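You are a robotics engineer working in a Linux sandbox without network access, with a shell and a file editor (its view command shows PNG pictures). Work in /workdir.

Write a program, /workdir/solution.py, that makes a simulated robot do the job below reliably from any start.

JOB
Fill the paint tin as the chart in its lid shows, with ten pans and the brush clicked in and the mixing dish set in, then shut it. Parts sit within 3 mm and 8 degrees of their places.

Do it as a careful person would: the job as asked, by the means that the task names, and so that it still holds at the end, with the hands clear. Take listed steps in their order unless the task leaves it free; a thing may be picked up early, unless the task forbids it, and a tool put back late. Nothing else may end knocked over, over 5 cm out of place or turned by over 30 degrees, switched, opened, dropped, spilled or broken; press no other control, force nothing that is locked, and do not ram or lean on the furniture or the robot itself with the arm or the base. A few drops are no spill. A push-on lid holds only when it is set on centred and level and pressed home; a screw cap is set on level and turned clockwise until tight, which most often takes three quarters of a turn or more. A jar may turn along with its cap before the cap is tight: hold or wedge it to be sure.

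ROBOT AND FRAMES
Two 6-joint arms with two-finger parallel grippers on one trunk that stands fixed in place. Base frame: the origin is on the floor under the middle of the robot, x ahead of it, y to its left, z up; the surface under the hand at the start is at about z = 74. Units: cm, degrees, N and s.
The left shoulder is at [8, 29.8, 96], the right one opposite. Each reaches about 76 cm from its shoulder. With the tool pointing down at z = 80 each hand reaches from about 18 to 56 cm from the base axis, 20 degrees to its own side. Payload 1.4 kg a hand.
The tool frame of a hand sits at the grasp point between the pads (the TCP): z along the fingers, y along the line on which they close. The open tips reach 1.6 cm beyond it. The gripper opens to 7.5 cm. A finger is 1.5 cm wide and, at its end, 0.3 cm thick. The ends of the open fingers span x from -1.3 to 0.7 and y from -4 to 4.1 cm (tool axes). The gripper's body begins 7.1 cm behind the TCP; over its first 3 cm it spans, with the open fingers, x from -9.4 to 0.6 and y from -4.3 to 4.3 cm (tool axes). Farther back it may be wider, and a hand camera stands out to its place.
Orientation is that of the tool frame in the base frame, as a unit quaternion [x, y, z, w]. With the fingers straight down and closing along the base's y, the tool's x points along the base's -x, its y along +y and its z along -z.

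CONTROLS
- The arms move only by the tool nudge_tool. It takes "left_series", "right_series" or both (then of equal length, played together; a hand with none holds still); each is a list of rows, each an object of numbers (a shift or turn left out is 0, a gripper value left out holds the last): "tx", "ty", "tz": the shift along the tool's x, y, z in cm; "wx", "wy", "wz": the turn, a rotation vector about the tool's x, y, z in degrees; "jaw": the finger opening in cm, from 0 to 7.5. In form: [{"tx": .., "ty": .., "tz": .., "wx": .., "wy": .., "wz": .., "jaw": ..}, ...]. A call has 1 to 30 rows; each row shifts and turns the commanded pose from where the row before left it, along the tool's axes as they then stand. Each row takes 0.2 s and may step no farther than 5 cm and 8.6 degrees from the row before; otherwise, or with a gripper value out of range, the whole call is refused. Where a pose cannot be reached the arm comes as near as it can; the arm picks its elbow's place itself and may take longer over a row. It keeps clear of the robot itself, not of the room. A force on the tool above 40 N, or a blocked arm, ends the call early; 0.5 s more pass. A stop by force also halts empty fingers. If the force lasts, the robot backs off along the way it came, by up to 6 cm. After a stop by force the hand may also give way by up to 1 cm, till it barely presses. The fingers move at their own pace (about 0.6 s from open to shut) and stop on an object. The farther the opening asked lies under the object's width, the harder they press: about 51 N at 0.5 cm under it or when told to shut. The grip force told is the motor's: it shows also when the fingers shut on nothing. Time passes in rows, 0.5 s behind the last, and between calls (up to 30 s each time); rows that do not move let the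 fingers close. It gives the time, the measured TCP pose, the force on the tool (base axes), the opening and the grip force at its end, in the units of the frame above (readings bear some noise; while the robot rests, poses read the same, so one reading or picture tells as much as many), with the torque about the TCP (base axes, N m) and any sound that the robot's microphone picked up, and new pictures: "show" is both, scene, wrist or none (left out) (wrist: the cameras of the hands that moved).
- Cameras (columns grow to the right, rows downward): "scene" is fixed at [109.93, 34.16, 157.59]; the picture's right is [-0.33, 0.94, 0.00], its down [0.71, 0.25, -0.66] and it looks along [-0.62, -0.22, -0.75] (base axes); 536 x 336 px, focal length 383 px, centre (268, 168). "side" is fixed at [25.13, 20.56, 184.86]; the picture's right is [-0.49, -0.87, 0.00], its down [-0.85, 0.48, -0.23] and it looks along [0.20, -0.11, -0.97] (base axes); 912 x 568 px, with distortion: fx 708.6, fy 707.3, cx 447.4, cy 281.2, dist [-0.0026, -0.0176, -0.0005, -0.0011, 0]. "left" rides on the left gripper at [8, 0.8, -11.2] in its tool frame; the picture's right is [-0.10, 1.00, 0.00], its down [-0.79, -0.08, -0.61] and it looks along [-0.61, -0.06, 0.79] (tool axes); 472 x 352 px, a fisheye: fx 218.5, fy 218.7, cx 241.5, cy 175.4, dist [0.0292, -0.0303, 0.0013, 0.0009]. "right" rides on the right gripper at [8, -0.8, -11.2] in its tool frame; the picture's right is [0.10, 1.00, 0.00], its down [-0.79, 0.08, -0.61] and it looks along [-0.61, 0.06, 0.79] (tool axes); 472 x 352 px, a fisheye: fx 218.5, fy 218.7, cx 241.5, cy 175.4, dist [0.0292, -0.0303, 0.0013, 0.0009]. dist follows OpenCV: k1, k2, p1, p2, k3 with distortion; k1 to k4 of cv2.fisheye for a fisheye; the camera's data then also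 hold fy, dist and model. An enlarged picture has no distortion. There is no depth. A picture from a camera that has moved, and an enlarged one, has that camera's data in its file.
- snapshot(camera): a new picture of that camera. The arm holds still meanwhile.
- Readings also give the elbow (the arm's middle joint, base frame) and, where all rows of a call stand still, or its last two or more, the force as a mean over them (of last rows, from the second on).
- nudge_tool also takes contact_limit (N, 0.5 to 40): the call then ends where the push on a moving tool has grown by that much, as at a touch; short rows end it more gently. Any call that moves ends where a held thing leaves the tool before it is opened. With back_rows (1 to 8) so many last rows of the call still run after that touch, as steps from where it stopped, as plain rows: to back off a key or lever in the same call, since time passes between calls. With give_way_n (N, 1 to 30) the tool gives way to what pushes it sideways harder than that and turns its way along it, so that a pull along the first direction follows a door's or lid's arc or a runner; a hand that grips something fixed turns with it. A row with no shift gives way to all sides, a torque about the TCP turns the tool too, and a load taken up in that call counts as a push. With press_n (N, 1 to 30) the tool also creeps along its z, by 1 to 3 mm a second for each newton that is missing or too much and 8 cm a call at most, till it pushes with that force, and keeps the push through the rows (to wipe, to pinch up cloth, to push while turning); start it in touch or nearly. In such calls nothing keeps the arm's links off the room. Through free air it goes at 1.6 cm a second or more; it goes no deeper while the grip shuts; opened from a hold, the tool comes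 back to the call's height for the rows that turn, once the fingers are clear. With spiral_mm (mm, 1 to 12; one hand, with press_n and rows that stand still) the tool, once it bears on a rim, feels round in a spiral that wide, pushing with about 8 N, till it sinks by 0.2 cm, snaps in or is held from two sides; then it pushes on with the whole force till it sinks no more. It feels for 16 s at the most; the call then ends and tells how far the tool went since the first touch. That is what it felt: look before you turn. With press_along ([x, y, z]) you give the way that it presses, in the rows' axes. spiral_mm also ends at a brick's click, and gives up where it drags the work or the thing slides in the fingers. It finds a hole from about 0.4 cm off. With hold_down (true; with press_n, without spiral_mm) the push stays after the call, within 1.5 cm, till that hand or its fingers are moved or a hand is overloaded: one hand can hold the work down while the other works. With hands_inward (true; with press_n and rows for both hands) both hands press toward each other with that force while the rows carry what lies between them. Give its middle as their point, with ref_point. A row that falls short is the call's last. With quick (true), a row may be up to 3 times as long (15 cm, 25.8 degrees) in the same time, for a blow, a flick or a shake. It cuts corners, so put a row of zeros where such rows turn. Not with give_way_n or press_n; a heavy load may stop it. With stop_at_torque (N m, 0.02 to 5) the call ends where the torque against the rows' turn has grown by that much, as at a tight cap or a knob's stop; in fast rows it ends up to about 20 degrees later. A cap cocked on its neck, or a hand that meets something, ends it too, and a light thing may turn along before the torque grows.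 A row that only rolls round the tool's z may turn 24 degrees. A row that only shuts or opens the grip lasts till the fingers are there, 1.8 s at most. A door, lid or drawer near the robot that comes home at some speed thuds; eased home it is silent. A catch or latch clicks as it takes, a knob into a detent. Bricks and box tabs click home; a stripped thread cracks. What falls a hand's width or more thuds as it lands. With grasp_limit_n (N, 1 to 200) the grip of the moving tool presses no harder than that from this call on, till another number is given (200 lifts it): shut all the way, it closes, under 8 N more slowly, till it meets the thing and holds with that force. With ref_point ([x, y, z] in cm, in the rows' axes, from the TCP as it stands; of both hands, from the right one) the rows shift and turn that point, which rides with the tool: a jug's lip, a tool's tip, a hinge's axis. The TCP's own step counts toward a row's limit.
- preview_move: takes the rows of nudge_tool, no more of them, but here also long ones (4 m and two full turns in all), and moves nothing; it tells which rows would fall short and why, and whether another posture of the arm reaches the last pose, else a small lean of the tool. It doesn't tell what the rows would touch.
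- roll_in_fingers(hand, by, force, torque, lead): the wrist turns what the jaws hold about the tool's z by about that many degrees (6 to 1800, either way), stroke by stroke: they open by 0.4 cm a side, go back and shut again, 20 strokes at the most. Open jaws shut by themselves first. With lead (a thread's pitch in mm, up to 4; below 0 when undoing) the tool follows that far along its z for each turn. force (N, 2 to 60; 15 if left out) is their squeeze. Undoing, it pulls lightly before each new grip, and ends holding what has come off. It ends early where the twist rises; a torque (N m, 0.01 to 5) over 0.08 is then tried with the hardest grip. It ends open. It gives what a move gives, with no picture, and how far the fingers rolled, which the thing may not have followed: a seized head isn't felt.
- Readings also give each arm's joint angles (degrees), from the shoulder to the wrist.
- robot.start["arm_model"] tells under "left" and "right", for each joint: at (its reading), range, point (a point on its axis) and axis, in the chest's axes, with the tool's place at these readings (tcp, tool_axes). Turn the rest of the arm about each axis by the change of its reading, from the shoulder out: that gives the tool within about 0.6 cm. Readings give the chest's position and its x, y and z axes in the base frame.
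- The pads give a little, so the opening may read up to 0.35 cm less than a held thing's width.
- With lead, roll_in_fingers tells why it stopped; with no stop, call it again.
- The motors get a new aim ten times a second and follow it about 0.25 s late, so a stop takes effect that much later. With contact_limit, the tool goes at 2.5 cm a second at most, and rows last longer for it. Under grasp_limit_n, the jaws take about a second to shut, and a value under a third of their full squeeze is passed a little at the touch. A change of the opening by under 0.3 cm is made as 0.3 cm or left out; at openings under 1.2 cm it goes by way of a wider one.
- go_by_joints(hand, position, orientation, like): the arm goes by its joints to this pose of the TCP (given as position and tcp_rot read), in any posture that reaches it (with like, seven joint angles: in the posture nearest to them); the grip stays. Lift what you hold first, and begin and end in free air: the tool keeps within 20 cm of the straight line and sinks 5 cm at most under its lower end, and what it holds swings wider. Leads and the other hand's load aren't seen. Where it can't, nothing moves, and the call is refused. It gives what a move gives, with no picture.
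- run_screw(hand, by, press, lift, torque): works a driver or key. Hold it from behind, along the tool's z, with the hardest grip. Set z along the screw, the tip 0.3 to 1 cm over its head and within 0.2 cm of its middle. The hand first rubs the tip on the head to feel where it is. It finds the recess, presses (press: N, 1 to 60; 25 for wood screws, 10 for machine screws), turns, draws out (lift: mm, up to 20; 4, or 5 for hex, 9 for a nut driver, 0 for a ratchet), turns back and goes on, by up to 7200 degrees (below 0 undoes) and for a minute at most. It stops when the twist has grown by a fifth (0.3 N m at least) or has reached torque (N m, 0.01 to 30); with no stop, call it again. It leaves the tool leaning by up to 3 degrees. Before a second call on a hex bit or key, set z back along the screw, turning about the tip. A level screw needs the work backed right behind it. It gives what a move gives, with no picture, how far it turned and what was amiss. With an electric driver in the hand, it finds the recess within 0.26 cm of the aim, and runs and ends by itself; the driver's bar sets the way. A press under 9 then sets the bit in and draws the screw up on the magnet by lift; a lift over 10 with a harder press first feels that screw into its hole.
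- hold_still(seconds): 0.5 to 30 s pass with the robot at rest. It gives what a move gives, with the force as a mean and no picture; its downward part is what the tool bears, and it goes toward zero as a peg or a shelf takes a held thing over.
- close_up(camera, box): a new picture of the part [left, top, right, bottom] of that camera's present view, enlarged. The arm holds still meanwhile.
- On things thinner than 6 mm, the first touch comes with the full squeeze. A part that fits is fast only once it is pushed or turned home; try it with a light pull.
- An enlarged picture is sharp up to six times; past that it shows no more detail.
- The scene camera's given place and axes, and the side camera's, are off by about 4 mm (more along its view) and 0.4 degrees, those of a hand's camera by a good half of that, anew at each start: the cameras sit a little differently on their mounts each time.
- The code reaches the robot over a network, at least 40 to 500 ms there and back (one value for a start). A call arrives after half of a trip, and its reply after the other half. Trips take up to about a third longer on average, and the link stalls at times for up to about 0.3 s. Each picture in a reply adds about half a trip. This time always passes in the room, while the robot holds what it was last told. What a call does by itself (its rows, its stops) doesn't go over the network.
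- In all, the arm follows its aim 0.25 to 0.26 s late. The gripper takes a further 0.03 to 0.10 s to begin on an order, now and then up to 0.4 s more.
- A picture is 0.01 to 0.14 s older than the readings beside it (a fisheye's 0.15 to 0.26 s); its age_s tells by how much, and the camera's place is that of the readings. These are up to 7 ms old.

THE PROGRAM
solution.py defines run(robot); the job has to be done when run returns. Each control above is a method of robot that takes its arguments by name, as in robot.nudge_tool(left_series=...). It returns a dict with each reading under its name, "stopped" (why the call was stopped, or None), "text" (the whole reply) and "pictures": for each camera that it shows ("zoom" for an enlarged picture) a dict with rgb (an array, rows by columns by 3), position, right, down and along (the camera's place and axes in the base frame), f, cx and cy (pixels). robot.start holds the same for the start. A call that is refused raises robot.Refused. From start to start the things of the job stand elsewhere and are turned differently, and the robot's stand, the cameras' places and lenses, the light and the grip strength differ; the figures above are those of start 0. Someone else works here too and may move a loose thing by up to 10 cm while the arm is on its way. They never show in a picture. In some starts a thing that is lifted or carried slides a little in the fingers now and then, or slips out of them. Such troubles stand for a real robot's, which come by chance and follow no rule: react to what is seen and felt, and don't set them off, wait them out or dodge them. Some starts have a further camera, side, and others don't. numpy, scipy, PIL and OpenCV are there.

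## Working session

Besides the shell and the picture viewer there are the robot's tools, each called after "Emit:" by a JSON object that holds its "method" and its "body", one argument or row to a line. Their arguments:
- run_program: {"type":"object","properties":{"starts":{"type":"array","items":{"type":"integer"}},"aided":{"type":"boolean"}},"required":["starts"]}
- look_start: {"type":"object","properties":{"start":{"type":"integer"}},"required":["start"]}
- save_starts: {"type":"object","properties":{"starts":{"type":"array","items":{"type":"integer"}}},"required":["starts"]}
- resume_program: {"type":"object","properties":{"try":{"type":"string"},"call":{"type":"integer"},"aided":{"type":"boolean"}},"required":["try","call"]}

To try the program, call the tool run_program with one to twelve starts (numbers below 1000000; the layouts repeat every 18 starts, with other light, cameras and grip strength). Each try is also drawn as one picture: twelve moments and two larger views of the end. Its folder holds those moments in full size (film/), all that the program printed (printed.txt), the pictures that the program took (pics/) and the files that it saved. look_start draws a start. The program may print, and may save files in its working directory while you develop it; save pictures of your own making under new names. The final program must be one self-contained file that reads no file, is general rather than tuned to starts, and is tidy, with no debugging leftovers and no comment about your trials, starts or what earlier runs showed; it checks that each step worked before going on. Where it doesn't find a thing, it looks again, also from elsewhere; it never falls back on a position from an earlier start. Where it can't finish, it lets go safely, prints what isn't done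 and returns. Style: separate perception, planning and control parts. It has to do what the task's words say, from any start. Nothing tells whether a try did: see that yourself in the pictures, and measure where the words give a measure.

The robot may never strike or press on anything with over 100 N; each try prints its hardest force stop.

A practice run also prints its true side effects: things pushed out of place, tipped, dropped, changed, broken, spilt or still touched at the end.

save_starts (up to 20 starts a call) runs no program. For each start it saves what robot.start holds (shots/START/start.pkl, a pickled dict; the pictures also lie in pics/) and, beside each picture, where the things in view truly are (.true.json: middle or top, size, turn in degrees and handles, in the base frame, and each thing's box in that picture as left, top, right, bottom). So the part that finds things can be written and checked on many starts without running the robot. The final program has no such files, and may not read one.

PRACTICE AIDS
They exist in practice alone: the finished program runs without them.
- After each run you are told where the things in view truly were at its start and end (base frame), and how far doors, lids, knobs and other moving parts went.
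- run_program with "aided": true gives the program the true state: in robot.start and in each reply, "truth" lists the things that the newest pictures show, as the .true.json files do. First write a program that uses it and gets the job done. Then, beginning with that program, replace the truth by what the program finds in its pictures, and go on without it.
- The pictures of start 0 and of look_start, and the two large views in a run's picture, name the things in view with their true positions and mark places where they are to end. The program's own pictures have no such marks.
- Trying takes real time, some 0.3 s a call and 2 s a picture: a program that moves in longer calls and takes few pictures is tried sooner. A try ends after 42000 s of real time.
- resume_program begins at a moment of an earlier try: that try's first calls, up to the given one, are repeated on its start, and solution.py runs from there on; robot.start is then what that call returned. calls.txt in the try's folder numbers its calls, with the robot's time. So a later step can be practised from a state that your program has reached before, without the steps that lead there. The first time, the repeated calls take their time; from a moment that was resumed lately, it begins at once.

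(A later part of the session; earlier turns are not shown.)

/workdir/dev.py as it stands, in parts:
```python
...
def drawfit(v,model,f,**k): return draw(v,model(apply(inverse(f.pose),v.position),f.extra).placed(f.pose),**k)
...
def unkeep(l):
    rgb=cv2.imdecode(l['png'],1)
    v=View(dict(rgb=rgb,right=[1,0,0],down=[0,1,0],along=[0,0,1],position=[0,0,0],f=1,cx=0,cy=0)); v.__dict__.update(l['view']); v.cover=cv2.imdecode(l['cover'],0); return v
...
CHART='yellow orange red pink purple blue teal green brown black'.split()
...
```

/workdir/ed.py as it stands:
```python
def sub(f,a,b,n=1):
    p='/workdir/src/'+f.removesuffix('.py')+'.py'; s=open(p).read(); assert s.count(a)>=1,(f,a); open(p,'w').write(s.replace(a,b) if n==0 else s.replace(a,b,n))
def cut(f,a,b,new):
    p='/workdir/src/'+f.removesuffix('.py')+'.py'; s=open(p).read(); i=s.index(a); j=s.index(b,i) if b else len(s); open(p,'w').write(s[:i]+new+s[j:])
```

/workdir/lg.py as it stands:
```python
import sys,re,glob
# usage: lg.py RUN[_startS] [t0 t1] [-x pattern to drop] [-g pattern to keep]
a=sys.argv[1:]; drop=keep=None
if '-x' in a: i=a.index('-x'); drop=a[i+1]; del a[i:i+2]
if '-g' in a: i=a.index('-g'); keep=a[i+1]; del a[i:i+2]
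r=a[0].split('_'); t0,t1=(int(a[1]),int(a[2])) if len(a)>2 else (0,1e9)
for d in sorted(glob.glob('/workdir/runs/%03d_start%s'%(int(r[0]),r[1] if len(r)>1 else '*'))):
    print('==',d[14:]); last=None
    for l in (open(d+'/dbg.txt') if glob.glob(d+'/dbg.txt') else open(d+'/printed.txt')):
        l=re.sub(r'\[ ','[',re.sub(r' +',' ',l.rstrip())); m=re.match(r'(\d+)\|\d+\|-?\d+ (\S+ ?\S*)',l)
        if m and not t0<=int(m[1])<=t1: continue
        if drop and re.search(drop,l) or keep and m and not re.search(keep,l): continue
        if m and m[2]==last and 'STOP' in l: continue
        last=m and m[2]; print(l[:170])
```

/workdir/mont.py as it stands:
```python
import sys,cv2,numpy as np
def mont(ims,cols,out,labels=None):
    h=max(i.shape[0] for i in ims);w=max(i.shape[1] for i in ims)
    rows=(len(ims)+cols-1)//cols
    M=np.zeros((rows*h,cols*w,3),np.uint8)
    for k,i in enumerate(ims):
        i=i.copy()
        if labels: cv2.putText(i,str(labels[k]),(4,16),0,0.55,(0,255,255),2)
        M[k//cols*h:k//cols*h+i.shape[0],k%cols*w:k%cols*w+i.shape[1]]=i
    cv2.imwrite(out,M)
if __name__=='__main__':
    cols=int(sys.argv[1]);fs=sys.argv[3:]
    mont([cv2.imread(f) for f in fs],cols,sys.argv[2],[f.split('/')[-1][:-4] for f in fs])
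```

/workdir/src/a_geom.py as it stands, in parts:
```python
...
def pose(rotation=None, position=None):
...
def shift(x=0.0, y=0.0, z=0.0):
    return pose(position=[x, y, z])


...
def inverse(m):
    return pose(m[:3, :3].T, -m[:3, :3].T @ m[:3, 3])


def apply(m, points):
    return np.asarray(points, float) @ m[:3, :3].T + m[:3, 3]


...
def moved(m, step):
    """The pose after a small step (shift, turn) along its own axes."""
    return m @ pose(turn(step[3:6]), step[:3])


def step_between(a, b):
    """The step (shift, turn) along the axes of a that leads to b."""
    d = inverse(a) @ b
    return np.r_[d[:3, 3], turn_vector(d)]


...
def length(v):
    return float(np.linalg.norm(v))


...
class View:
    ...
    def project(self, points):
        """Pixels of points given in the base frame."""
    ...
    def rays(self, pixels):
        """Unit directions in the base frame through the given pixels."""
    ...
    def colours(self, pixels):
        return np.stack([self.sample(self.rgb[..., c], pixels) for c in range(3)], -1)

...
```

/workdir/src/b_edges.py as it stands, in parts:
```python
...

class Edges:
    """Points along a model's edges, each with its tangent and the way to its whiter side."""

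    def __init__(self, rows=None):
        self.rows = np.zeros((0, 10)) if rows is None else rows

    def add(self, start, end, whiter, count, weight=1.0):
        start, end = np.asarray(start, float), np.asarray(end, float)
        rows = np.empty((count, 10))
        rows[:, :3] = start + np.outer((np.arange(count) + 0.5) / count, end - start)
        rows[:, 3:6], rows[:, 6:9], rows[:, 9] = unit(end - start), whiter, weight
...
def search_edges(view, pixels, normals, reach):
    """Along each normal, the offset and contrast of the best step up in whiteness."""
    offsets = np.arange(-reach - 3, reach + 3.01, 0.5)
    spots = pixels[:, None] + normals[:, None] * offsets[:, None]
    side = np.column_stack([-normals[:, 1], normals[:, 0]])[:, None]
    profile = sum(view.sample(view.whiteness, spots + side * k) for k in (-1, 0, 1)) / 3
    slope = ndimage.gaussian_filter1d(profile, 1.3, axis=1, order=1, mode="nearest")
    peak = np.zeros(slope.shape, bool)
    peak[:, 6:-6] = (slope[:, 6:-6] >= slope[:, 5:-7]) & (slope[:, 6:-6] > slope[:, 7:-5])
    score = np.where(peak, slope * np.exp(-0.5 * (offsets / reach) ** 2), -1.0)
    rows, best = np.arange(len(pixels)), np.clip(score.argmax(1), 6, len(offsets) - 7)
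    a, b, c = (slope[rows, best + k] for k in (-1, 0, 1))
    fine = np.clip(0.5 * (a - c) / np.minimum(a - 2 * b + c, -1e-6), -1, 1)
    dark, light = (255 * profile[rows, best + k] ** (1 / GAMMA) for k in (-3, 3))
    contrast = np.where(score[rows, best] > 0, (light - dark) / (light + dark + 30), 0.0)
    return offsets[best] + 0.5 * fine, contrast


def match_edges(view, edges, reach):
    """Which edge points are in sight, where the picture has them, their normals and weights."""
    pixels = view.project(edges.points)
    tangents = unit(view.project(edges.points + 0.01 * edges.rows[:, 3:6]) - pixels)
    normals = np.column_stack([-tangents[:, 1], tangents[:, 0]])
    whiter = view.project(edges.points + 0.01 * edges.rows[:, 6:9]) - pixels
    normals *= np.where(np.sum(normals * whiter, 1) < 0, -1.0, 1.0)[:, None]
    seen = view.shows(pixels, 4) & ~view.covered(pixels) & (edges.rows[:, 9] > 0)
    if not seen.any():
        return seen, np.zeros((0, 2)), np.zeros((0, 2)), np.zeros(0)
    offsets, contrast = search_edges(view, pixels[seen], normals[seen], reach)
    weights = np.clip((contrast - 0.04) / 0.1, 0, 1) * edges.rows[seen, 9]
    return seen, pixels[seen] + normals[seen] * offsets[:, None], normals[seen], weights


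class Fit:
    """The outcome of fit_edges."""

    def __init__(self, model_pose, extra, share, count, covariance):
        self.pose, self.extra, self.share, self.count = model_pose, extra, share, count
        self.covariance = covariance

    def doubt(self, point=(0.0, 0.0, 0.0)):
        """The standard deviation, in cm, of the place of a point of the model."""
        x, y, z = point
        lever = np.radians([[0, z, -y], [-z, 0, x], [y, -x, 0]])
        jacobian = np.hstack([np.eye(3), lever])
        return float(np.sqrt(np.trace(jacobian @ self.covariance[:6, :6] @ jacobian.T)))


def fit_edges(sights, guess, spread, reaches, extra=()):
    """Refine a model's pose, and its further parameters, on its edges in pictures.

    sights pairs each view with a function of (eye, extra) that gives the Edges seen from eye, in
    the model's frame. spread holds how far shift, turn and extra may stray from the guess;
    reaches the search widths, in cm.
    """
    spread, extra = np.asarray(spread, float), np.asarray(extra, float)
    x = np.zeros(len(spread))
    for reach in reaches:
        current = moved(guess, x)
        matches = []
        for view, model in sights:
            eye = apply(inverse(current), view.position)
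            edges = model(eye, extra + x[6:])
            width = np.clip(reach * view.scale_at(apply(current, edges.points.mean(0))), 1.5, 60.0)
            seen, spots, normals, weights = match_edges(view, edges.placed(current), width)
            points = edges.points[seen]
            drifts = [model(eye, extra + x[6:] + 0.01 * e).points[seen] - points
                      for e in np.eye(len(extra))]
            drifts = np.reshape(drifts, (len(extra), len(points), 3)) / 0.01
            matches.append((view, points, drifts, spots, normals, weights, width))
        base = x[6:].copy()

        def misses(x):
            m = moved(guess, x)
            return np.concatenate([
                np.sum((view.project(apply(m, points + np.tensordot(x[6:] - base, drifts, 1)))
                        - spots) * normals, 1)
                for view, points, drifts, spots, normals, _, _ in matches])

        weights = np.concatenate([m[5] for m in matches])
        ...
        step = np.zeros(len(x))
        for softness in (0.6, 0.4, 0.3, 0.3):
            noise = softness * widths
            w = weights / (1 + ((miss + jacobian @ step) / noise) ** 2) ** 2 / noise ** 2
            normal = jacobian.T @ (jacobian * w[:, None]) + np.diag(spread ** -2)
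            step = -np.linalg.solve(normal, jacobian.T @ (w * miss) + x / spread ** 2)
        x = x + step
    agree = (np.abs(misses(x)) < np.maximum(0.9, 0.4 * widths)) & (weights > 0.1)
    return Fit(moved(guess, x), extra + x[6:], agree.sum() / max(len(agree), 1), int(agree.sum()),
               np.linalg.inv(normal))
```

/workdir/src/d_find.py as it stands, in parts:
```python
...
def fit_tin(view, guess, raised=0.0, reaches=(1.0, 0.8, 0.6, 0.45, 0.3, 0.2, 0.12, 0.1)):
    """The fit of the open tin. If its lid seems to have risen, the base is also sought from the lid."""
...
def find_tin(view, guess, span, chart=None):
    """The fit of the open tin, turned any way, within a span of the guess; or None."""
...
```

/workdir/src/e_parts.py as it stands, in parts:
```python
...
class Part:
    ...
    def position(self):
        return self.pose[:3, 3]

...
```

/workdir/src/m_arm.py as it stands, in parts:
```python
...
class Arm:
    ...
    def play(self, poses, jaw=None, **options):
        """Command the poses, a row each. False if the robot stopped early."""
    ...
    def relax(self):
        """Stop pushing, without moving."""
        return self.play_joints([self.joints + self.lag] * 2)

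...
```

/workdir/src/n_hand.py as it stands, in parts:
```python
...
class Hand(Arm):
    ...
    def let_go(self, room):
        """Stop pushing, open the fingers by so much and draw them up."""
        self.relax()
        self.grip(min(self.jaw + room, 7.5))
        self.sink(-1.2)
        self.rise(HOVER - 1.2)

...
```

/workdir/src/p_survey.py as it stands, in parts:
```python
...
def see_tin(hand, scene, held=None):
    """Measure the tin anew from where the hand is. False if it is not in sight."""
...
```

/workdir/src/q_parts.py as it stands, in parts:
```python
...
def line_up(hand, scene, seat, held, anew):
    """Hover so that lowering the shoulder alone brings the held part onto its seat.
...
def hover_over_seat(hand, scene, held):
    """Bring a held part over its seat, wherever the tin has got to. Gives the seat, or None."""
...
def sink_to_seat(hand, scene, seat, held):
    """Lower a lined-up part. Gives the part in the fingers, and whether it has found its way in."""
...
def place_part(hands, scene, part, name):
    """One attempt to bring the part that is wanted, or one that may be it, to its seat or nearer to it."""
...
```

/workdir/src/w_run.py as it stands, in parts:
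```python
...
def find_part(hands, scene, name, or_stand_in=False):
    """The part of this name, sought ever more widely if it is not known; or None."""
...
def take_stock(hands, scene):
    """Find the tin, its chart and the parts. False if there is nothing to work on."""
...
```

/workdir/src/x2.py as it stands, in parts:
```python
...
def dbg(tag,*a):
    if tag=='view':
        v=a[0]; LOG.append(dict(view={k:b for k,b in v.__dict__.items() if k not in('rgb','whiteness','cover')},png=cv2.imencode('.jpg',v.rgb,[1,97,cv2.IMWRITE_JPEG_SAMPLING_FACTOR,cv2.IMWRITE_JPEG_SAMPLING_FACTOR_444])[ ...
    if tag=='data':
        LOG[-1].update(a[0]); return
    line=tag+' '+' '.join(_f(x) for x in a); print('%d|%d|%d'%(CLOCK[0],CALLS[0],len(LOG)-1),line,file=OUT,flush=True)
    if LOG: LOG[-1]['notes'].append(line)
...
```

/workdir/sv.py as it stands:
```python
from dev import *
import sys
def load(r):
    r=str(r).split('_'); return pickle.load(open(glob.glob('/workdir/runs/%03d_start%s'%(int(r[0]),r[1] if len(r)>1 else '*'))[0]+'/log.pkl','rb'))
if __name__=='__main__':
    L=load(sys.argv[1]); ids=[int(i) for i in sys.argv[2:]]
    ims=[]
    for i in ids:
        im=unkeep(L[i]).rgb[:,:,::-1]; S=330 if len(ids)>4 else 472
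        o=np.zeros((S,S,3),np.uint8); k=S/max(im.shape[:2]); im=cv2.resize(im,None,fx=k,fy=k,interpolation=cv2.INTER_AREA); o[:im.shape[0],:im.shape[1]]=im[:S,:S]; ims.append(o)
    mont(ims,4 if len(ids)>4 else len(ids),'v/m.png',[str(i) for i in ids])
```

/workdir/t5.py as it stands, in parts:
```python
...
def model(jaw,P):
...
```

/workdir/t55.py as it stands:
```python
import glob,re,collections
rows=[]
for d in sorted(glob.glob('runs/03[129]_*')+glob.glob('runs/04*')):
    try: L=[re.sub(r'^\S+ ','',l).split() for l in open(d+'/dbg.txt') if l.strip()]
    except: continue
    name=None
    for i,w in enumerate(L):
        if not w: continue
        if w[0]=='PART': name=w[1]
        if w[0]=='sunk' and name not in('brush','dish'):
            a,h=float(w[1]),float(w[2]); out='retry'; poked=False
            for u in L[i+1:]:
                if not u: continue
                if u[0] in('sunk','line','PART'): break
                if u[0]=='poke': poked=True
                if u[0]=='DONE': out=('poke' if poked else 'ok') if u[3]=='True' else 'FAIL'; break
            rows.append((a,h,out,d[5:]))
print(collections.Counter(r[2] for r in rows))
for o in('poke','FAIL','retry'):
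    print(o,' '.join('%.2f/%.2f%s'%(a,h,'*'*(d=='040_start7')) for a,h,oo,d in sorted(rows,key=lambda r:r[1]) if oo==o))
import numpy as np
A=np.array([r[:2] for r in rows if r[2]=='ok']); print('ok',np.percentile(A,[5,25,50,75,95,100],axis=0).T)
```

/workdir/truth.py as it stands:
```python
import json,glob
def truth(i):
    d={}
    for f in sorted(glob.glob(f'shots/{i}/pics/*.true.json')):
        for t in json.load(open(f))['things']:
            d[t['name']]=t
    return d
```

```bash
cd /workdir; python3 t55.py; cat > t57.py <<'EOF'
import glob,re,collections
for d in sorted(glob.glob('runs/03[129]_*')+glob.glob('runs/04*')):
    try: L=[re.sub(r'^\S+ ','',l).split() for l in open(d+'/dbg.txt') if l.strip()]
    except: continue
    out=[];cur=''
    for w in L:
        if not w: continue
        if w[0]=='PART': name=w[1]
        if w[0]=='poke' and not cur.endswith('p'): cur+='p'
        if w[0]=='press':
            cur=re.sub(r'\d+$','',cur)+w[1]
        if w[0]=='DONE': out.append(w[1][:2]+':'+cur+('' if w[3]=='True' else '!')); cur=''
    print(d[5:],' '.join(out))
EOF
python3 t57.py
```

```text
Counter({'ok': 86, 'retry': 61, 'poke': 21, 'FAIL': 3})
poke 0.07/0.09 0.01/0.11 0.04/0.12 0.01/0.13 0.03/0.14 0.04/0.15 0.05/0.15 0.12/0.15* 0.04/0.16 0.16/0.16* 0.02/0.17 0.05/0.17 0.06/0.18 0.06/0.19 0.02/0.20 0.03/0.20 0.07/0.21 0.03/0.22 0.05/0.25 0.03/0.27 0.10/0.33
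FAIL 0.15/0.06* 0.16/0.07* 0.07/0.25
retry 0.28/-0.12 0.25/-0.10 0.31/-0.04 0.31/-0.03 0.30/-0.03 0.30/-0.02 0.32/-0.02 0.18/0.02* 0.24/0.02* 0.22/0.03* 0.23/0.03* 0.17/0.06* 0.25/0.06* 0.20/0.07 0.18/0.07* 0.23/0.07* 0.21/0.08* 0.18/0.11* 0.21/0.12* 0.18/0.13* 0.21/0.15* 0.32/0.19 0.20/0.21 0.20/0.21 0.18/0.21 0.23/0.21 0.16/0.22 0.17/0.22 0.16/0.22 0.22/0.22 0.19/0.22 0.19/0.24 0.18/0.25 0.18/0.25 0.22/0.27 0.27/0.32 0.19/0.38 0.19/0.39 0.16/0.39 0.11/0.39 0.13/0.40 0.20/0.40 0.26/0.43 0.13/0.43 0.27/0.46 0.18/0.47 0.26/0.49 0.16/0.50 0.23/0.51 0.43/0.53 0.77/0.79 0.35/1.01 0.49/1.05 0.56/1.06 0.42/1.07 0.48/1.11 0.62/1.12 0.53/1.12 0.60/1.12 0.61/1.12 0.54/1.12
ok [[0.0125 0.04   0.06   0.09   0.1475 0.16  ]
 [0.0825 0.13   0.155  0.18   0.2275 0.39  ]]
032_start1 pi:21 pu:16 bl:26p16 te:6p21 gr:26p16 br:21 bl:21 di:6! br:21 or:26p21
032_start3 pu:21 pi:21 re:26p16 or:16 ye:21 bl:26p21 br:26p21 gr:21 te:21 bl:21 di:6! br:
032_start4 pu:16 pi:16 re:21p21 or:21 ye:21 bl:21 br:26p26p21 gr:21 te:21 bl:26p21p21p21! bl:16 di:6! br:16
032_start5 pu:26p21 pi:21 re:21 or:21 ye:21 bl:26p21 br:21 gr:21 te:21 bl:16 di:6! br:16
039_start1 ye:26p21 or:26p21 re:26p21 pi:21 pu:21 bl:26 te:21 gr:26p16 br:21 bl:21 di:6! br:21
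039_start8 or:26p21 re:16 ye:21 pi:21 pu:21 te:26 gr:26p21 bl:26 br:21 bl:21 di:6! br:11
040_start10 ye:21 or:16 re:21 pi:16 pu:21 bl:26p21 te:21p21 gr:26 br:21 bl:21 di:6! br:16
040_start11 ye:16 or:21 re:21 pi:21 pu:21 bl:21 te:21 gr:21 br:16 bl:21 di:6! br:26p21
040_start6 ye:21 or:21 re:21 pi:16 pu:21 bl:21 te:16 gr:21 br:26 bl:21 di:6! br:21
040_start7 ye:26p21 re:21 pi:16 pu:21 bl:21 te:21 gr:26p26p26p26! gr:26p26p26p21 br:21 bl:26p31p26p26! br: di:6! or:21
040_start9 ye:21 or:16 re:16 pi:16 pu:21 bl:16 te:16 gr:21 br:21 bl:16 di:6! br:26p26p21
```

```bash
cd /workdir && cat crop.py; cat dev.py | head -80; python3 lg.py 040_7 1540 1760 | cut -c1-170 | grep -v 'line up' | head -90
```

```text
from dev import *
from sv import load
import sys
# crop.py RUN_start:idx[:cx,cy,half] ...  -> enlarged crops
ims=[]; cache={}
for a in sys.argv[1:]:
    p=a.split(':'); L=cache.get(p[0]) or cache.setdefault(p[0],load(p[0])); im=unkeep(L[int(p[1])]).rgb[:,:,::-1]
    if len(p)>2:
        x,y,h=map(int,p[2].split(',')); im=im[max(y-h,0):y+h,max(x-h,0):x+h]
    k=440/max(im.shape[:2]); im=cv2.resize(im,None,fx=k,fy=k,interpolation=cv2.INTER_CUBIC); o=np.zeros((440,440,3),np.uint8); o[:im.shape[0],:im.shape[1]]=im[:440,:440]
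    ims.append((255*(o/255)**0.75).astype(np.uint8))
mont(ims,3,'v/m.png',sys.argv[1:])
import sys,pickle,json,glob
for f in sorted(glob.glob('/workdir/src/[a-w]_*.py')): exec(compile(open(f).read(),f,'exec'))
from mont import mont
from truth import truth
np.set_printoptions(precision=3,suppress=True,linewidth=200)
def loadpic(f):
    d=json.load(open(f[:-4]+'.json')); d['rgb']=cv2.imread(f)[:,:,::-1].copy(); return d
def save(name,rgb): cv2.imwrite('/workdir/v/'+name+'.png',np.ascontiguousarray(rgb[:,:,::-1]))
def meas(r,h): return pose(Rotation.from_quat(r[h+'_tcp_rot']).as_matrix(),r[h+'_position'])
def draw(v,edges,S=2,im=None,col=(255,0,0),rad=16):
    if im is None: im=cv2.resize(v.rgb,None,fx=S,fy=S,interpolation=cv2.INTER_CUBIC)
    px=v.project(edges.points); ok=v.shows(px)&~v.covered(px)&(edges.rows[:,9]>0)
    for p in (px[ok]+.5)*S-.5: cv2.circle(im,tuple((p*16).astype(int)),rad,col,-1,cv2.LINE_AA,4)
    return im
def drawfit(v,model,f,**k): return draw(v,model(apply(inverse(f.pose),v.position),f.extra).placed(f.pose),**k)
def plot(series,w=500,h=300,title=''):
    im=np.full((h,w,3),255,np.uint8)
    X=np.concatenate([s[0] for s in series]);Y=np.concatenate([s[1] for s in series])
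    x0,x1,y0,y1=X.min(),X.max()+1e-9,Y.min(),Y.max()+1e-9
    f=lambda x,y:np.column_stack([50+(np.asarray(x)-x0)/(x1-x0)*(w-60),h-25-(np.asarray(y)-y0)/(y1-y0)*(h-45)]).astype(int)
    for t in np.linspace(0,1,5):
        p=f([x0+t*(x1-x0)],[y0+t*(y1-y0)])[0]
        cv2.line(im,(p[0],20),(p[0],h-25),(220,220,220));cv2.line(im,(50,p[1]),(w-10,p[1]),(220,220,220))
        cv2.putText(im,f'{x0+t*(x1-x0):.2f}',(p[0]-20,h-8),0,.4,(0,0,0));cv2.putText(im,f'{y0+t*(y1-y0):.2f}',(2,p[1]+4),0,.4,(0,0,0))
    for s,c in zip(series,[(200,0,0),(0,0,200),(0,150,0),(0,150,200),(150,0,150),(100,100,0)]*3):
        P=f(s[0],s[1]); cv2.polylines(im,[P],False,c,1,cv2.LINE_AA)
        for p in P: cv2.circle(im,tuple(p),2,c,-1)
    cv2.putText(im,title,(55,14),0,.5,(0,0,0))
    return im
MOUNT=np.array([[-0.097, -0.7872, -0.609, 7.9408], [0.9953, -0.0768, -0.0592, 0.7652], [-0.0002, -0.6118, 0.791, -11.153], [0.0, 0.0, 0.0, 1.0]])
_u,_,_vt=np.linalg.svd(MOUNT[:3,:3]);MOUNT[:3,:3]=_u@_vt
def tint(v,im):
    m=cv2.resize(v.cover,im.shape[1::-1],interpolation=cv2.INTER_NEAREST)>0
    im=im.copy(); im[m]=(im[m]*.6+np.array([0,100,0])).astype(np.uint8); return im
def unkeep(l):
    rgb=cv2.imdecode(l['png'],1)
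    v=View(dict(rgb=rgb,right=[1,0,0],down=[0,1,0],along=[0,0,1],position=[0,0,0],f=1,cx=0,cy=0)); v.__dict__.update(l['view']); v.cover=cv2.imdecode(l['cover'],0); return v
def runlog(n): return pickle.load(open(glob.glob(f'/workdir/runs/{n:03d}_*')[0]+'/log.pkl','rb'))
def survey_logs():
    for d in sorted(glob.glob('/workdir/runs/01[12]_*')):
        L=pickle.load(open(d+'/log.pkl','rb')); yield int(d.split('start')[1]),L[:-1],L[-1]['truth']
def dbg(*a): pass
SHORT=lambda n:{'mixing':'dish','pocket':'brush'}.get(n.split()[0],n.split()[0])
CHART='yellow orange red pink purple blue teal green brown black'.split()
def true_scene(T):
    sc=Scene(); t=T['paint tin']; sc.tin=pose(turn([0,0,t['yaw']]),np.array(t['centre'])-[0,0,.6]); sc.chart=CHART
    sc.loose=[Part(SHORT(k),pose(turn([0,0,t['yaw']-90*('pocket' in k)]),t['centre'])) for k,t in T.items() if 'pan' in k or 'dish' in k or 'pocket' in k]
    sc.set_fence(); return sc
== 040_start7
1547|1092|550 held (1.00 [0. 0. 0. 0.01 0. -0.05])
1547|1093|551 see tin (0.73 222 [-0.01 -0.01 0.02 -0.41 -0.04 0.02] [2.68])
1551|1095|552 held (1.00 [0. -0. 0. 0.01 0. -0.03])
1551|1096|553 see tin (0.72 220 [-0.03 0.01 0.02 0.05 0.02 -0.02] [2.64])
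1555|1098|554 see tin (0.72 222 [-0.13 0.03 0.01 -0.45 -0.14 -0.14] [3.11])
1555|1098|554 sunk 0.21 0.12 [-3. 2.1 3.5] False
1557|1100|555 see tin (0.71 220 [-0.06 0.01 0.05 -0.14 0.08 -0.04] [3.21])
1560|1102|556 see tin (0.73 222 [0.02 -0.04 0.04 0.24 0.09 0.04] [2.79])
1560|1102|556 pull 1.20 1.17
1563|1104|557 held (1.00 [0. -0. 0. -0. 0. 0.])
1563|1105|558 see tin (0.72 220 [0.21 -0.02 -0.14 0.68 -0.03 0.16] [2.27])
1570|1108|559 held (1.00 [0. 0. 0. 0. 0. -0.])
1570|1109|560 see tin (0.72 218 [-0.01 0. 0.05 -0.44 0.02 0.01] [2.79])
1574|1111|561 held (1.00 [0. -0. 0. 0. 0. 0.])
1574|1112|562 see tin (0.72 221 [-0.02 -0. -0.04 0.23 -0.02 -0.03] [2.54])
1580|1115|563 held (1.00 [0. 0. 0. 0. 0. -0.01])
1580|1116|564 see tin (0.72 217 [0.01 0.01 0.02 -0.19 -0.02 0.02] [2.69])
1587|1119|565 held (1.00 [0. -0. 0. 0. 0. -0.01])
1587|1120|566 see tin (0.72 220 [0. -0. -0. 0.13 0.04 -0.01] [2.63])
1591|1122|567 held (1.00 [0. -0. 0. 0. 0. -0.01])
1591|1123|568 see tin (0.72 219 [0. 0. -0.01 -0.17 -0.04 -0.01] [2.77])
1600|1127|569 held (1.00 [0. 0. 0. 0. 0. -0.])
1600|1128|570 see tin (0.72 220 [-0.01 -0.01 0. 0.15 -0. 0. ] [2.64])
1603|1130|571 see tin (0.72 220 [-0.06 -0.03 0.04 -0.53 -0.06 -0. ] [3.15])
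1603|1130|571 sunk 0.18 0.11 [-2.9 1.7 3. ] False
1605|1132|572 see tin (0.72 220 [-0.08 0.02 0.04 -0.1 -0.03 -0.08] [3.2])
1608|1134|573 see tin (0.72 221 [-0.04 0.01 0.05 0.26 0.12 -0.07] [2.89])
1608|1134|573 pull 0.85 0.82
1612|1136|574 held (1.00 [0.01 -0.01 -0.05 -0.64 1.63 -0.37])
1612|1137|575 see tin (0.71 217 [0.21 -0. -0.13 0.44 -0. 0.16] [2.49])
1616|1139|576 held (1.00 [0. 0. 0. -0.01 0. -0.02])
1616|1140|577 see tin (0.72 217 [-0.01 0.01 -0.01 -0.15 0.06 0.07] [2.77])
1619|1142|578 see tin (0.72 217 [-0.09 -0.04 0.02 -0.6 -0.05 -0.07] [3.46])
1619|1142|578 sunk 0.17 0.06 [-2.6 1.3 2.6] False
1621|1144|579 see tin (0.73 220 [-0.11 0.05 0.05 -0.06 -0.01 -0.13] [3.42])
1624|1146|580 see tin (0.73 221 [-0. 0.01 0.05 0.26 0.09 -0.02] [3.01])
1624|1146|580 pull 1.07 1.03
1627|1148|581 held (1.00 [0. 0. 0. -0.01 0. -0. ])
1627|1149|582 see tin (0.71 217 [0.2 0. -0.15 0.65 -0.04 0.16] [2.48])
1631|1151|583 held (1.00 [0. -0. 0. -0.01 0. 0.01])
1631|1152|584 see tin (0.72 218 [-0.01 -0.03 0.03 -0.26 0.06 0.04] [2.85])
1635|1154|585 see tin (0.72 219 [-0.11 -0.02 0.03 -0.67 -0.09 -0.07] [3.53])
1635|1154|585 sunk 0.18 0.07 [-1.2 0.9 3.4] False
1637|1156|586 see tin (0.72 219 [-0.1 0.05 0.06 -0. -0.01 -0.14] [3.49])
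1640|1158|587 see tin (0.73 219 [-0.01 -0.01 0.03 0.25 0.14 0.01] [3.1])
1640|1158|587 pull 0.95 0.93
1643|1160|588 held (1.00 [0. -0. 0. -0.01 0. -0.01])
1643|1161|589 see tin (0.71 216 [0.19 0.01 -0.13 0.62 -0.01 0.12] [2.62])
1650|1164|590 held (1.00 [0. -0. 0. -0.01 0. 0.01])
1650|1165|591 see tin (0.72 217 [0.01 -0.02 0.03 -0.26 -0.02 0.11] [2.82])
1659|1169|592 held (1.00 [0. 0. 0. -0.01 0. -0. ])
1659|1170|593 see tin (0.72 219 [0.02 -0. -0.01 0.1 0.01 -0.07] [2.81])
1663|1172|594 held (1.00 [0. 0. 0. -0.01 0. -0.01])
1663|1173|595 see tin (0.72 217 [-0.01 0. -0.01 -0.13 -0.01 0.02] [2.91])
1667|1175|596 see tin (0.73 219 [-0.1 -0.01 0.05 -0.5 -0.08 -0.06] [3.49])
1667|1175|596 sunk 0.16 0.07 [-5. 2.9 3.8] False
1669|1176|596 press 6 [-0.1 0.4 7.7] False
1671|1177|596 press 11 [-0.8 0.4 12.8] False
1672|1178|596 press 16 [-1.8 0.6 16.9] False
1674|1179|596 press 21 [-1.3 0.7 22.5] False
1676|1180|596 press 26 [-0.2 -0.1 27. ] False
1682|1185|597 see tin (0.72 231 [0.05 0.1 0.08 1.12 -0.14 -0.17] [2.09])
1682|1186|598 seated green (0.68 [0.25 0.18 0.08 3.52 -2.46 3.97])
1688|1189|599 see tin (0.88 190 [0.2 -0.26 -0.11 1.57 -0.35 0.57] [-0.59])
1691|1191|600 see tin (0.84 161 [-0.25 -0.15 0.04 0.51 0.31 -0.15] [-3.48])
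1691|1191|600 poke 0.22
1697|1194|600 press 6 [-3.4 2.3 6.8] False
1698|1195|600 press 11 [-4.3 3.8 11.6] False
1700|1196|600 press 16 [2. -1.8 18.8] False
1702|1197|600 press 21 [2. -1.6 22.8] False
1703|1198|600 press 26 [0.6 -0.6 27.1] False
1705|1199|600 STOP nudge_tool stopped in row 4 (left hand): the arm was blocked (hand on something o () [32. 65. 0. 50. 62. 90. 1.] (4.20 -3.30 4.70)
1710|1204|601 see tin (0.81 192 [-0.03 0.11 0.09 -0.01 -0.26 -0.03] [-2.33])
1714|1206|602 see tin (0.81 163 [0.07 -0.09 -0.08 0.15 0.05 0.12] [-3.39])
1714|1206|602 poke 0.24
1720|1209|602 press 6 [-4.7 3.5 6.9] False
1721|1210|602 press 11 [1.6 -0.6 13. ] False
1723|1211|602 press 16 [0.9 -0.4 18.6] False
1725|1212|602 press 21 [-2.9 2. 22.8] False
1726|1213|602 press 26 [-2.4 2.2 28. ] False
1728|1214|602 STOP nudge_tool stopped in row 4 (left hand): the arm was blocked (hand on something o () [33. 65. 0. 50. 63. 90. 1.] (4.50 -2.10 4.80)
1733|1219|603 see tin (0.79 158 [0.04 -0.02 0.02 -0.14 0.18 0.11] [-2.09])
1737|1221|604 see tin (0.82 141 [-0.11 0.06 -0.07 0.34 0.41 -0.25] [-4.27])
1737|1221|604 poke 0.22
1743|1224|604 press 6 [-6.7 4. 6.9] False
1745|1225|604 press 11 [-2.6 0.8 12.9] False
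1746|1226|604 press 16 [-1.4 1.5 18.4] False
1748|1227|604 press 21 [0.9 -0.1 23.2] False
1749|1228|604 press 26 [0.9 -0.6 27.4] False
```

```bash
cd /workdir && cat > t58.py <<'EOF'
from dev import *
from sv import load
L=load('040_7')
ims=[]
for i in (595,596,601):
    v=unkeep(L[i])
    f=find_tin(v,shift(50,10,74.8),20.0,CHART)
    print(i,f and (f.share,f.count,f.extra,f.pose[:3,3]))
    ims.append(drawfit(v,tin_edges,f,S=2,rad=12)[:,:,::-1])
ims.append(cv2.resize(unkeep(L[598]).rgb[:,:,::-1],(704,704)))
cv2.imwrite('v/m.png',np.hstack([ims[1],ims[3]]))
EOF
python3 t58.py
```

```text
595 (np.float64(0.7209302325581395), 217, array([2.825]), array([43.638,  6.968, 75.165]))
596 (np.float64(0.7224080267558528), 216, array([2.99]), array([43.654,  6.877, 75.187]))
601 (np.float64(0.7435897435897436), 174, array([-0.449]), array([43.81 ,  6.82 , 75.308]))
```

View /workdir/v/m.png

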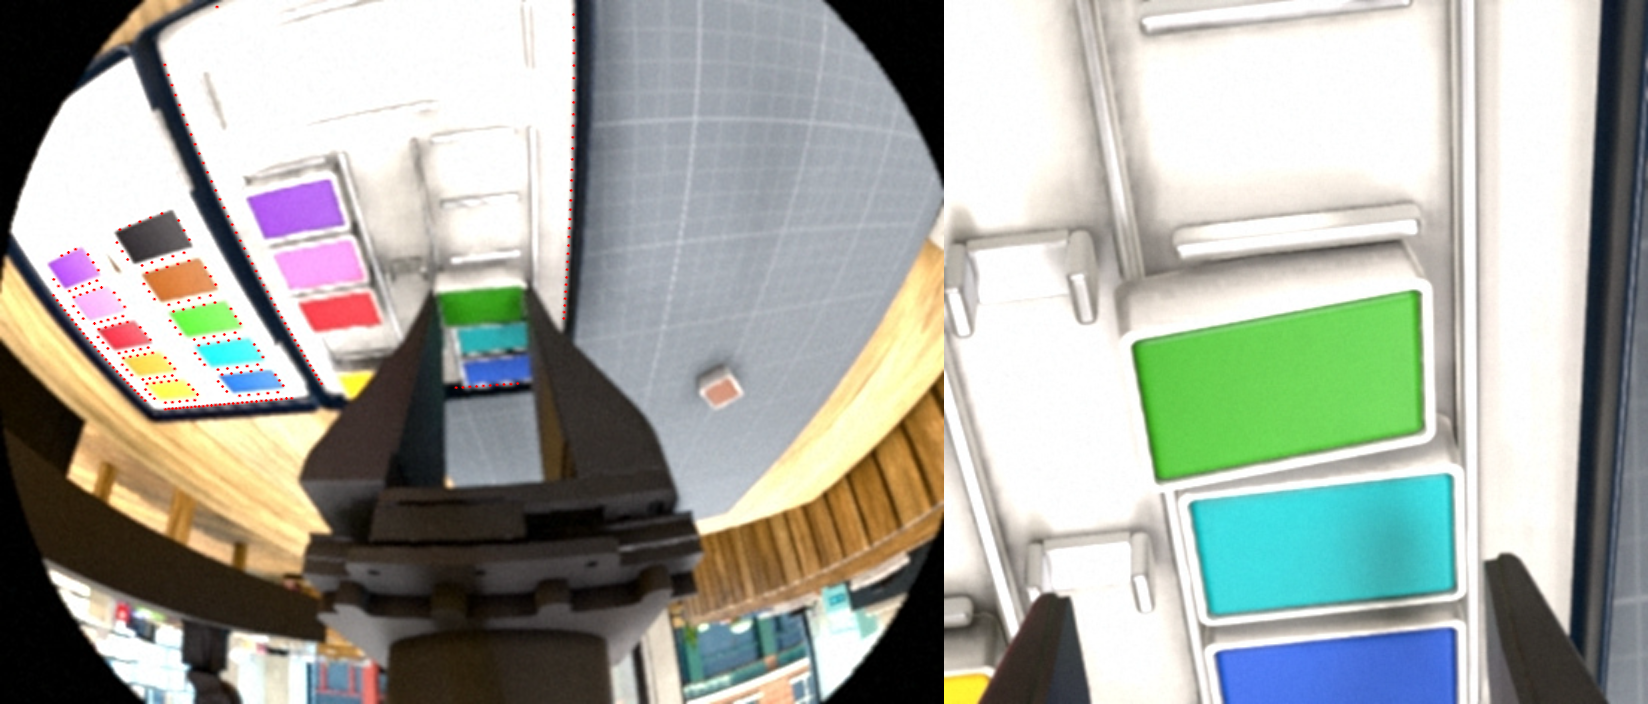

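```bash
cd /workdir && cp -r src src_ctx9 && cat > e1.py <<'EOF'
from ed import *
sub('b_edges','''    """Along each normal, the offset and contrast of the best step up in whiteness."""''',
'''    """Along each normal, the offset and contrast of the best step up in whiteness."""''')
sub('b_edges','''    """Which edge points are in sight, where the picture has them, their normals and weights."""''',
'''    """Which edge points are in sight, where the picture has them, their normals and weights."""''')
sub('b_edges','''class Fit:''','''def burnt_out(view, spots, normals):
    """How far, from 0 to 1, the white side of each edge point is overexposed."""
    return np.clip((view.colours(spots + 2.5 * normals).min(-1) - 238.0) / 12.0, 0.0, 1.0)


class Fit:''')
sub('b_edges','''    the model's frame. spread holds how far shift, turn and extra may stray from the guess;
    reaches the search widths, in cm.
    """
    spread, extra = np.asarray(spread, float), np.asarray(extra, float)
''','''    the model's frame. spread holds how far shift, turn and extra may stray from the guess;
    reaches the search widths, in cm. The pixels by which overexposed white spills over are fitted too.
    """
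    spread, extra = np.r_[spread, SPILL_SPREAD], np.asarray(extra, float)
''')
sub('b_edges','''            edges = model(eye, extra + x[6:])''','''            edges = model(eye, extra + x[6:-1])''')
sub('b_edges','''model(eye, extra + x[6:] + 0.01 * e)''','''model(eye, extra + x[6:-1] + 0.01 * e)''')
sub('b_edges','''        base = x[6:].copy()
''','''        base = x[6:-1].copy()
        burnt = np.concatenate([burnt_out(m[0], m[3], m[4]) for m in matches])
''')
sub('b_edges','''            return np.concatenate([
                np.sum((view.project(apply(m, points + np.tensordot(x[6:] - base, drifts, 1)))''','''            return -x[-1] * burnt + np.concatenate([
                np.sum((view.project(apply(m, points + np.tensordot(x[6:-1] - base, drifts, 1)))''')
sub('b_edges','''    return Fit(moved(guess, x), extra + x[6:], agree.sum()''','''    fit_edges.last = x[-1], burnt.mean() if len(burnt) else 0, misses(x), weights
    return Fit(moved(guess, x), extra + x[6:-1], agree.sum()''')
sub('b_edges','''

class Edges:''','''
SPILL_SPREAD = 0.5


class Edges:''')
EOF
python3 e1.py && cat > t58.py <<'EOF'
from dev import *
import dev
from sv import load
for run,idx in (('040_7',(551,554,595,596,601,604,873,882,473,518)),('040_10',None),('040_6',None),('039_8',None)):
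    L=load(run)
    if idx is None: idx=[i for i,l in enumerate(L) if any(n.startswith('sunk') for n in l['notes'])][:8]
    for i in idx:
        v=unkeep(L[i]); out=[]
        dev.SPILL_SPREAD=0.5
        f=find_tin(v,shift(*(v.position[:2]),74.8),20.0,CHART)
        if f is None: print(run,i,None); continue
        P=[]
        for s in (1e-4,0.5):
            dev.SPILL_SPREAD=s
            g=fit_tin(v,f.pose,0.0,(0.25,0.2,0.12,0.1)); b,bm,m,w=fit_edges.last; P.append(g.pose)
            out.append('share %.2f lid %5.2f spill %.2f burnt %.2f rms %.2f'%(g.share,g.extra[0],b,bm,np.median(np.abs(m[w>.5]))))
        print(run,i,' | '.join(out),step_between(*P).round(2))
EOF
python3 t58.py
```

```text
040_7 551 share 0.73 lid  2.61 spill 0.00 burnt 0.72 rms 0.10 | share 0.98 lid  2.96 spill 0.70 burnt 0.72 rms 0.12 [ 0.06  0.   -0.   -0.55  0.    0.18]
040_7 554 share 0.70 lid  1.84 spill 0.00 burnt 0.84 rms 0.11 | share 0.96 lid  2.13 spill 0.78 burnt 0.83 rms 0.11 [ 0.04  0.   -0.06 -0.37  0.07  0.14]
040_7 595 share 0.69 lid  1.68 spill 0.00 burnt 0.85 rms 0.32 | share 0.98 lid  3.59 spill 0.76 burnt 0.85 rms 0.12 [ 0.04  0.03 -0.03 -1.09 -0.09  0.08]
040_7 596 share 0.68 lid  2.28 spill 0.00 burnt 0.88 rms 0.32 | share 0.97 lid  3.50 spill 0.83 burnt 0.88 rms 0.12 [ 0.06  0.02 -0.08 -0.35 -0.17  0.01]
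040_7 601 share 0.74 lid -0.46 spill 0.00 burnt 0.85 rms 0.15 | share 1.00 lid -0.49 spill 0.67 burnt 0.85 rms 0.14 [ 0.01 -0.04 -0.14 -0.07  0.64 -0.09]
040_7 604 share 0.82 lid -3.93 spill 0.00 burnt 0.51 rms 0.18 | share 0.88 lid -0.51 spill 0.54 burnt 0.51 rms 0.10 [ 0.03 -0.02 -0.09 -0.67  0.06 -0.08]
040_7 873 share 0.71 lid -1.09 spill 0.00 burnt 0.80 rms 0.14 | share 0.96 lid  0.97 spill 0.77 burnt 0.80 rms 0.13 [-0.06  0.03 -0.01 -1.87  0.05  0.18]
040_7 882 share 0.72 lid -0.98 spill 0.00 burnt 0.72 rms 0.14 | share 0.95 lid  1.34 spill 0.71 burnt 0.71 rms 0.10 [-0.04  0.04  0.06 -2.28  0.02  0.22]
040_7 473 share 1.00 lid  0.30 spill 0.00 burnt 0.00 rms 0.12 | share 1.00 lid  0.30 spill 0.00 burnt 0.00 rms 0.12 [0. 0. 0. 0. 0. 0.]
040_7 518 share 1.00 lid  0.42 spill 0.00 burnt 0.00 rms 0.08 | share 1.00 lid  0.42 spill 0.01 burnt 0.00 rms 0.08 [ 0.  0. -0. -0.  0.  0.]
040_10 42 share 0.99 lid  0.57 spill -0.00 burnt 0.32 rms 0.11 | share 0.99 lid  0.60 spill -0.08 burnt 0.32 rms 0.10 [ 0.    0.    0.   -0.02  0.01  0.  ]
040_10 55 share 0.96 lid  0.28 spill -0.00 burnt 0.41 rms 0.09 | share 0.96 lid  0.29 spill -0.02 burnt 0.41 rms 0.08 [ 0.  0.  0. -0. -0. -0.]
040_10 72 share 0.97 lid  0.53 spill 0.00 burnt 0.58 rms 0.07 | share 0.97 lid  0.53 spill 0.01 burnt 0.58 rms 0.08 [-0.    0.   -0.   -0.01  0.   -0.  ]
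040_10 85 share 0.97 lid  0.51 spill -0.00 burnt 0.53 rms 0.07 | share 0.97 lid  0.51 spill -0.01 burnt 0.53 rms 0.07 [ 0. -0.  0.  0. -0. -0.]
040_10 94 share 0.96 lid  0.57 spill -0.00 burnt 0.39 rms 0.08 | share 0.96 lid  0.57 spill -0.05 burnt 0.39 rms 0.07 [ 0.   -0.   -0.    0.02 -0.01 -0.  ]
040_10 106 share 0.97 lid  2.40 spill 0.00 burnt 0.58 rms 0.09 | share 0.97 lid  2.39 spill 0.07 burnt 0.58 rms 0.09 [ 0.   -0.   -0.    0.01  0.   -0.  ]
040_10 128 share 1.00 lid  0.14 spill 0.00 burnt 0.19 rms 0.08 | share 1.00 lid  0.14 spill 0.08 burnt 0.19 rms 0.08 [ 0.    0.    0.   -0.01  0.01 -0.  ]
040_10 144 share 0.96 lid  0.30 spill 0.00 burnt 0.31 rms 0.09 | share 0.96 lid  0.24 spill 0.05 burnt 0.31 rms 0.09 [ 0.   -0.   -0.    0.05 -0.    0.  ]
040_6 29 share 0.96 lid -0.32 spill 0.00 burnt 0.00 rms 0.08 | share 0.96 lid -0.32 spill 0.00 burnt 0.00 rms 0.08 [0. 0. 0. 0. 0. 0.]
040_6 36 share 0.96 lid -0.24 spill 0.00 burnt 0.00 rms 0.10 | share 0.96 lid -0.24 spill 0.00 burnt 0.00 rms 0.10 [0. 0. 0. 0. 0. 0.]
040_6 53 share 1.00 lid -0.39 spill 0.00 burnt 0.00 rms 0.10 | share 1.00 lid -0.39 spill 0.00 burnt 0.00 rms 0.10 [0. 0. 0. 0. 0. 0.]
040_6 64 share 0.95 lid  0.41 spill 0.00 burnt 0.00 rms 0.12 | share 0.95 lid  0.41 spill 0.00 burnt 0.00 rms 0.12 [0. 0. 0. 0. 0. 0.]
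040_6 73 share 0.97 lid  0.37 spill 0.00 burnt 0.00 rms 0.14 | share 0.97 lid  0.37 spill 0.00 burnt 0.00 rms 0.14 [0. 0. 0. 0. 0. 0.]
040_6 86 None
040_6 97 share 1.00 lid -0.24 spill 0.00 burnt 0.00 rms 0.07 | share 1.00 lid -0.24 spill 0.00 burnt 0.00 rms 0.07 [0. 0. 0. 0. 0. 0.]
040_6 114 None
039_8 49 share 1.00 lid  0.75 spill 0.00 burnt 0.00 rms 0.09 | share 1.00 lid  0.75 spill 0.00 burnt 0.00 rms 0.09 [0. 0. 0. 0. 0. 0.]
039_8 62 share 1.00 lid  5.17 spill -0.00 burnt 0.00 rms 0.10 | share 1.00 lid  5.17 spill -0.01 burnt 0.00 rms 0.10 [ 0. -0. -0. -0. -0.  0.]
039_8 79 None
039_8 90 share 1.00 lid  5.20 spill 0.00 burnt 0.00 rms 0.10 | share 1.00 lid  5.20 spill 0.00 burnt 0.00 rms 0.10 [0. 0. 0. 0. 0. 0.]
039_8 101 share 0.97 lid  7.09 spill 0.00 burnt 0.00 rms 0.11 | share 0.97 lid  7.09 spill 0.00 burnt 0.00 rms 0.11 [0. 0. 0. 0. 0. 0.]
039_8 106 share 0.62 lid  0.65 spill 0.00 burnt 0.00 rms 0.18 | share 0.62 lid  0.65 spill 0.00 burnt 0.00 rms 0.18 [0. 0. 0. 0. 0. 0.]
039_8 115 share 0.97 lid  7.20 spill -0.00 burnt 0.01 rms 0.08 | share 0.97 lid  7.20 spill -0.04 burnt 0.01 rms 0.08 [-0.  0.  0. -0.  0. -0.]
039_8 120 share 0.61 lid  0.41 spill 0.00 burnt 0.00 rms 0.21 | share 0.61 lid  0.41 spill 0.00 burnt 0.00 rms 0.21 [0. 0. 0. 0. 0. 0.]
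```

```bash
cd /workdir && cat > t59.py <<'EOF'
from dev import *
from sv import load
for run in ('040_7','040_6','040_10'):
    L=load(run); n=0
    for i in range(1,len(L)):
        a,b=L[i-1]['view'],L[i]['view']
        if a['fisheye'] and not b['fisheye'] and length(a['pose'][:3,3]-b['pose'][:3,3])<0.02 and any(x.startswith('seated') for x in L[i]['notes']):
            A,B=unkeep(L[i-1]),unkeep(L[i])
            px=np.stack(np.meshgrid(np.arange(20,450,4.),np.arange(20,450,4.)),-1)
            pa=A.project(B.position+10*B.rays(px))
            ca=A.colours(pa).reshape(-1,3); cb=cv2.GaussianBlur(B.rgb,(0,0),4)[20:450:4,20:450:4].reshape(-1,3).astype(float)
            out=[]
            for lo,hi in((30,60),(60,110),(110,160),(160,200),(200,235)):
                k=(cb>lo)&(cb<hi); out.append(np.median(ca[k]/cb[k]) if k.sum()>50 else np.nan)
            print(run,i,np.round(out,2),'white',np.percentile(ca.min(1),90).round(),np.percentile(cb.min(1),90))
            n+=1
            if n>7: break
EOF
python3 t59.py
```

```text
040_7 263 [0.98 1.09 1.04 1.1  1.04] white 254.0 254.0
040_7 500 [1.11 1.13 1.07 1.1  1.05] white 255.0 254.0
040_7 520 [0.91 0.94 0.97 0.94 0.93] white 195.0 208.0
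040_7 543 [0.93 0.94 0.94 0.95 0.92] white 200.0 214.0
040_7 834 [1.02 0.99 1.04 0.97 0.95] white 254.0 254.0
040_7 862 [1.07 1.06 1.05 1.03 1.03] white 211.0 206.0
040_7 884 [1.07 1.07 1.18 1.07 1.07] white 255.0 254.0
040_7 1612 [1.83 1.35 1.07 1.05 1.02] white 205.0 198.0
040_6 38 [1.13 1.06 1.01 0.97 1.01] white 166.0 166.0
040_6 55 [0.89 0.95 0.98 0.96 0.95] white 162.0 169.0
040_6 66 [0.95 0.96 0.96 0.93 0.96] white 165.0 174.0
040_6 75 [1.04 1.05 1.04 1.01 1.04] white 181.0 178.0
040_6 88 [1.08 1.07 1.08 1.05 1.07] white 211.0 197.0
040_6 99 [1.16 1.1  1.08 1.08 1.1 ] white 164.0 153.0
040_6 127 [0.74 0.81 0.87 0.85 0.84] white 144.0 168.0
040_6 140 [0.91 0.94 0.9  0.9  0.89] white 180.0 199.0
040_10 44 [0.78 1.   0.97 0.99 0.95] white 200.0 212.0
040_10 57 [0.99 1.02 0.94 0.91 0.91] white 207.0 229.0
040_10 74 [1.05 1.03 0.99 0.97 0.94] white 203.0 216.0
040_10 87 [0.96 0.99 1.   0.97 0.94] white 207.0 220.0
040_10 96 [0.95 1.16 1.13 1.12 1.1 ] white 246.0 223.0
040_10 108 [1.03 1.17 1.15 1.11 1.11] white 219.0 195.0
040_10 130 [1.   0.92 0.95 0.94 0.93] white 176.0 186.0
040_10 146 [0.96 1.03 0.99 0.97 0.95] white 225.0 234.0
```

```bash
cd /workdir
cat > e.py <<'EOF'
OFFS=[(0.2,0),(0,0.25),(-0.2,0.2),(0.3,0),(-0.25,-0.1),(0.15,-0.15),(0,0),(0.2,0.2),(-0.2,0),(0,-0.3)]
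COUNT=[0]
def seat_part(hand, scene, held):
    seat = hover_over_seat(hand, scene, held)
    hand.clicked = False
    off=OFFS[COUNT[0]%10]; COUNT[0]+=1
    wrong=shift(*off)@seat
    held, lined_up = line_up(hand, scene, wrong, held, False)
    held, entered = sink_to_seat(hand, scene, wrong, held)
    def err(): return apply(inverse(scene.tin)@hand.tool,held.position)-seat[:3,3]
    print(held.name,off,'before',err(),hand.force)
    t0=scene.tin; c0=CLOCK[0]
    hand.relax()
    hand.play([hand.command]*2,press_n=22,spiral_mm=4,press_along=(-scene.tin[:3,2]@hand.tool[:3,:3]).tolist())
    print('  ',[l[:200] for l in hand.reply['text'].splitlines() if not any(k in l for k in('left_','right_','chest','clock','truth','elbow'))][:4],hand.reply['stopped'],round(CLOCK[0]-c0,1))
    hand.command=hand.tool.copy()
    see_tin(hand,scene,held)
    print('   after',err(),hand.force,hand.clicked,'tin moved',step_between(t0,scene.tin))
    hand.let_go(0.6)
    return hand.clicked
def do_job(hands, scene):
    take_stock(hands,scene)
    for name in list(scene.seats)[:7]:
        for k in range(3):
            if name in scene.seated: break
            part=find_part(hands,scene,name); c=COUNT[0]
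            place_part(hands,scene,part,name)
            if COUNT[0]>c: break
        print('   seated',name in scene.seated)
    return []
EOF
python3 build.py e.py src/x2.py && cat build.py
```

```text
import glob,sys,re
s=''.join(open(f).read().rstrip('\n')+'\n\n\n' for f in sorted(glob.glob('/workdir/src/[a-w]_*.py')))
if len(sys.argv)==1: s=''.join(l for l in s.splitlines(True) if not l.lstrip().startswith('dbg('))
for f in sys.argv[1:]: s+=open(f).read()+'\n'
compile(s,'solution.py','exec')
open('/workdir/solution.py','w').write(s.rstrip('\n')+'\n')
```

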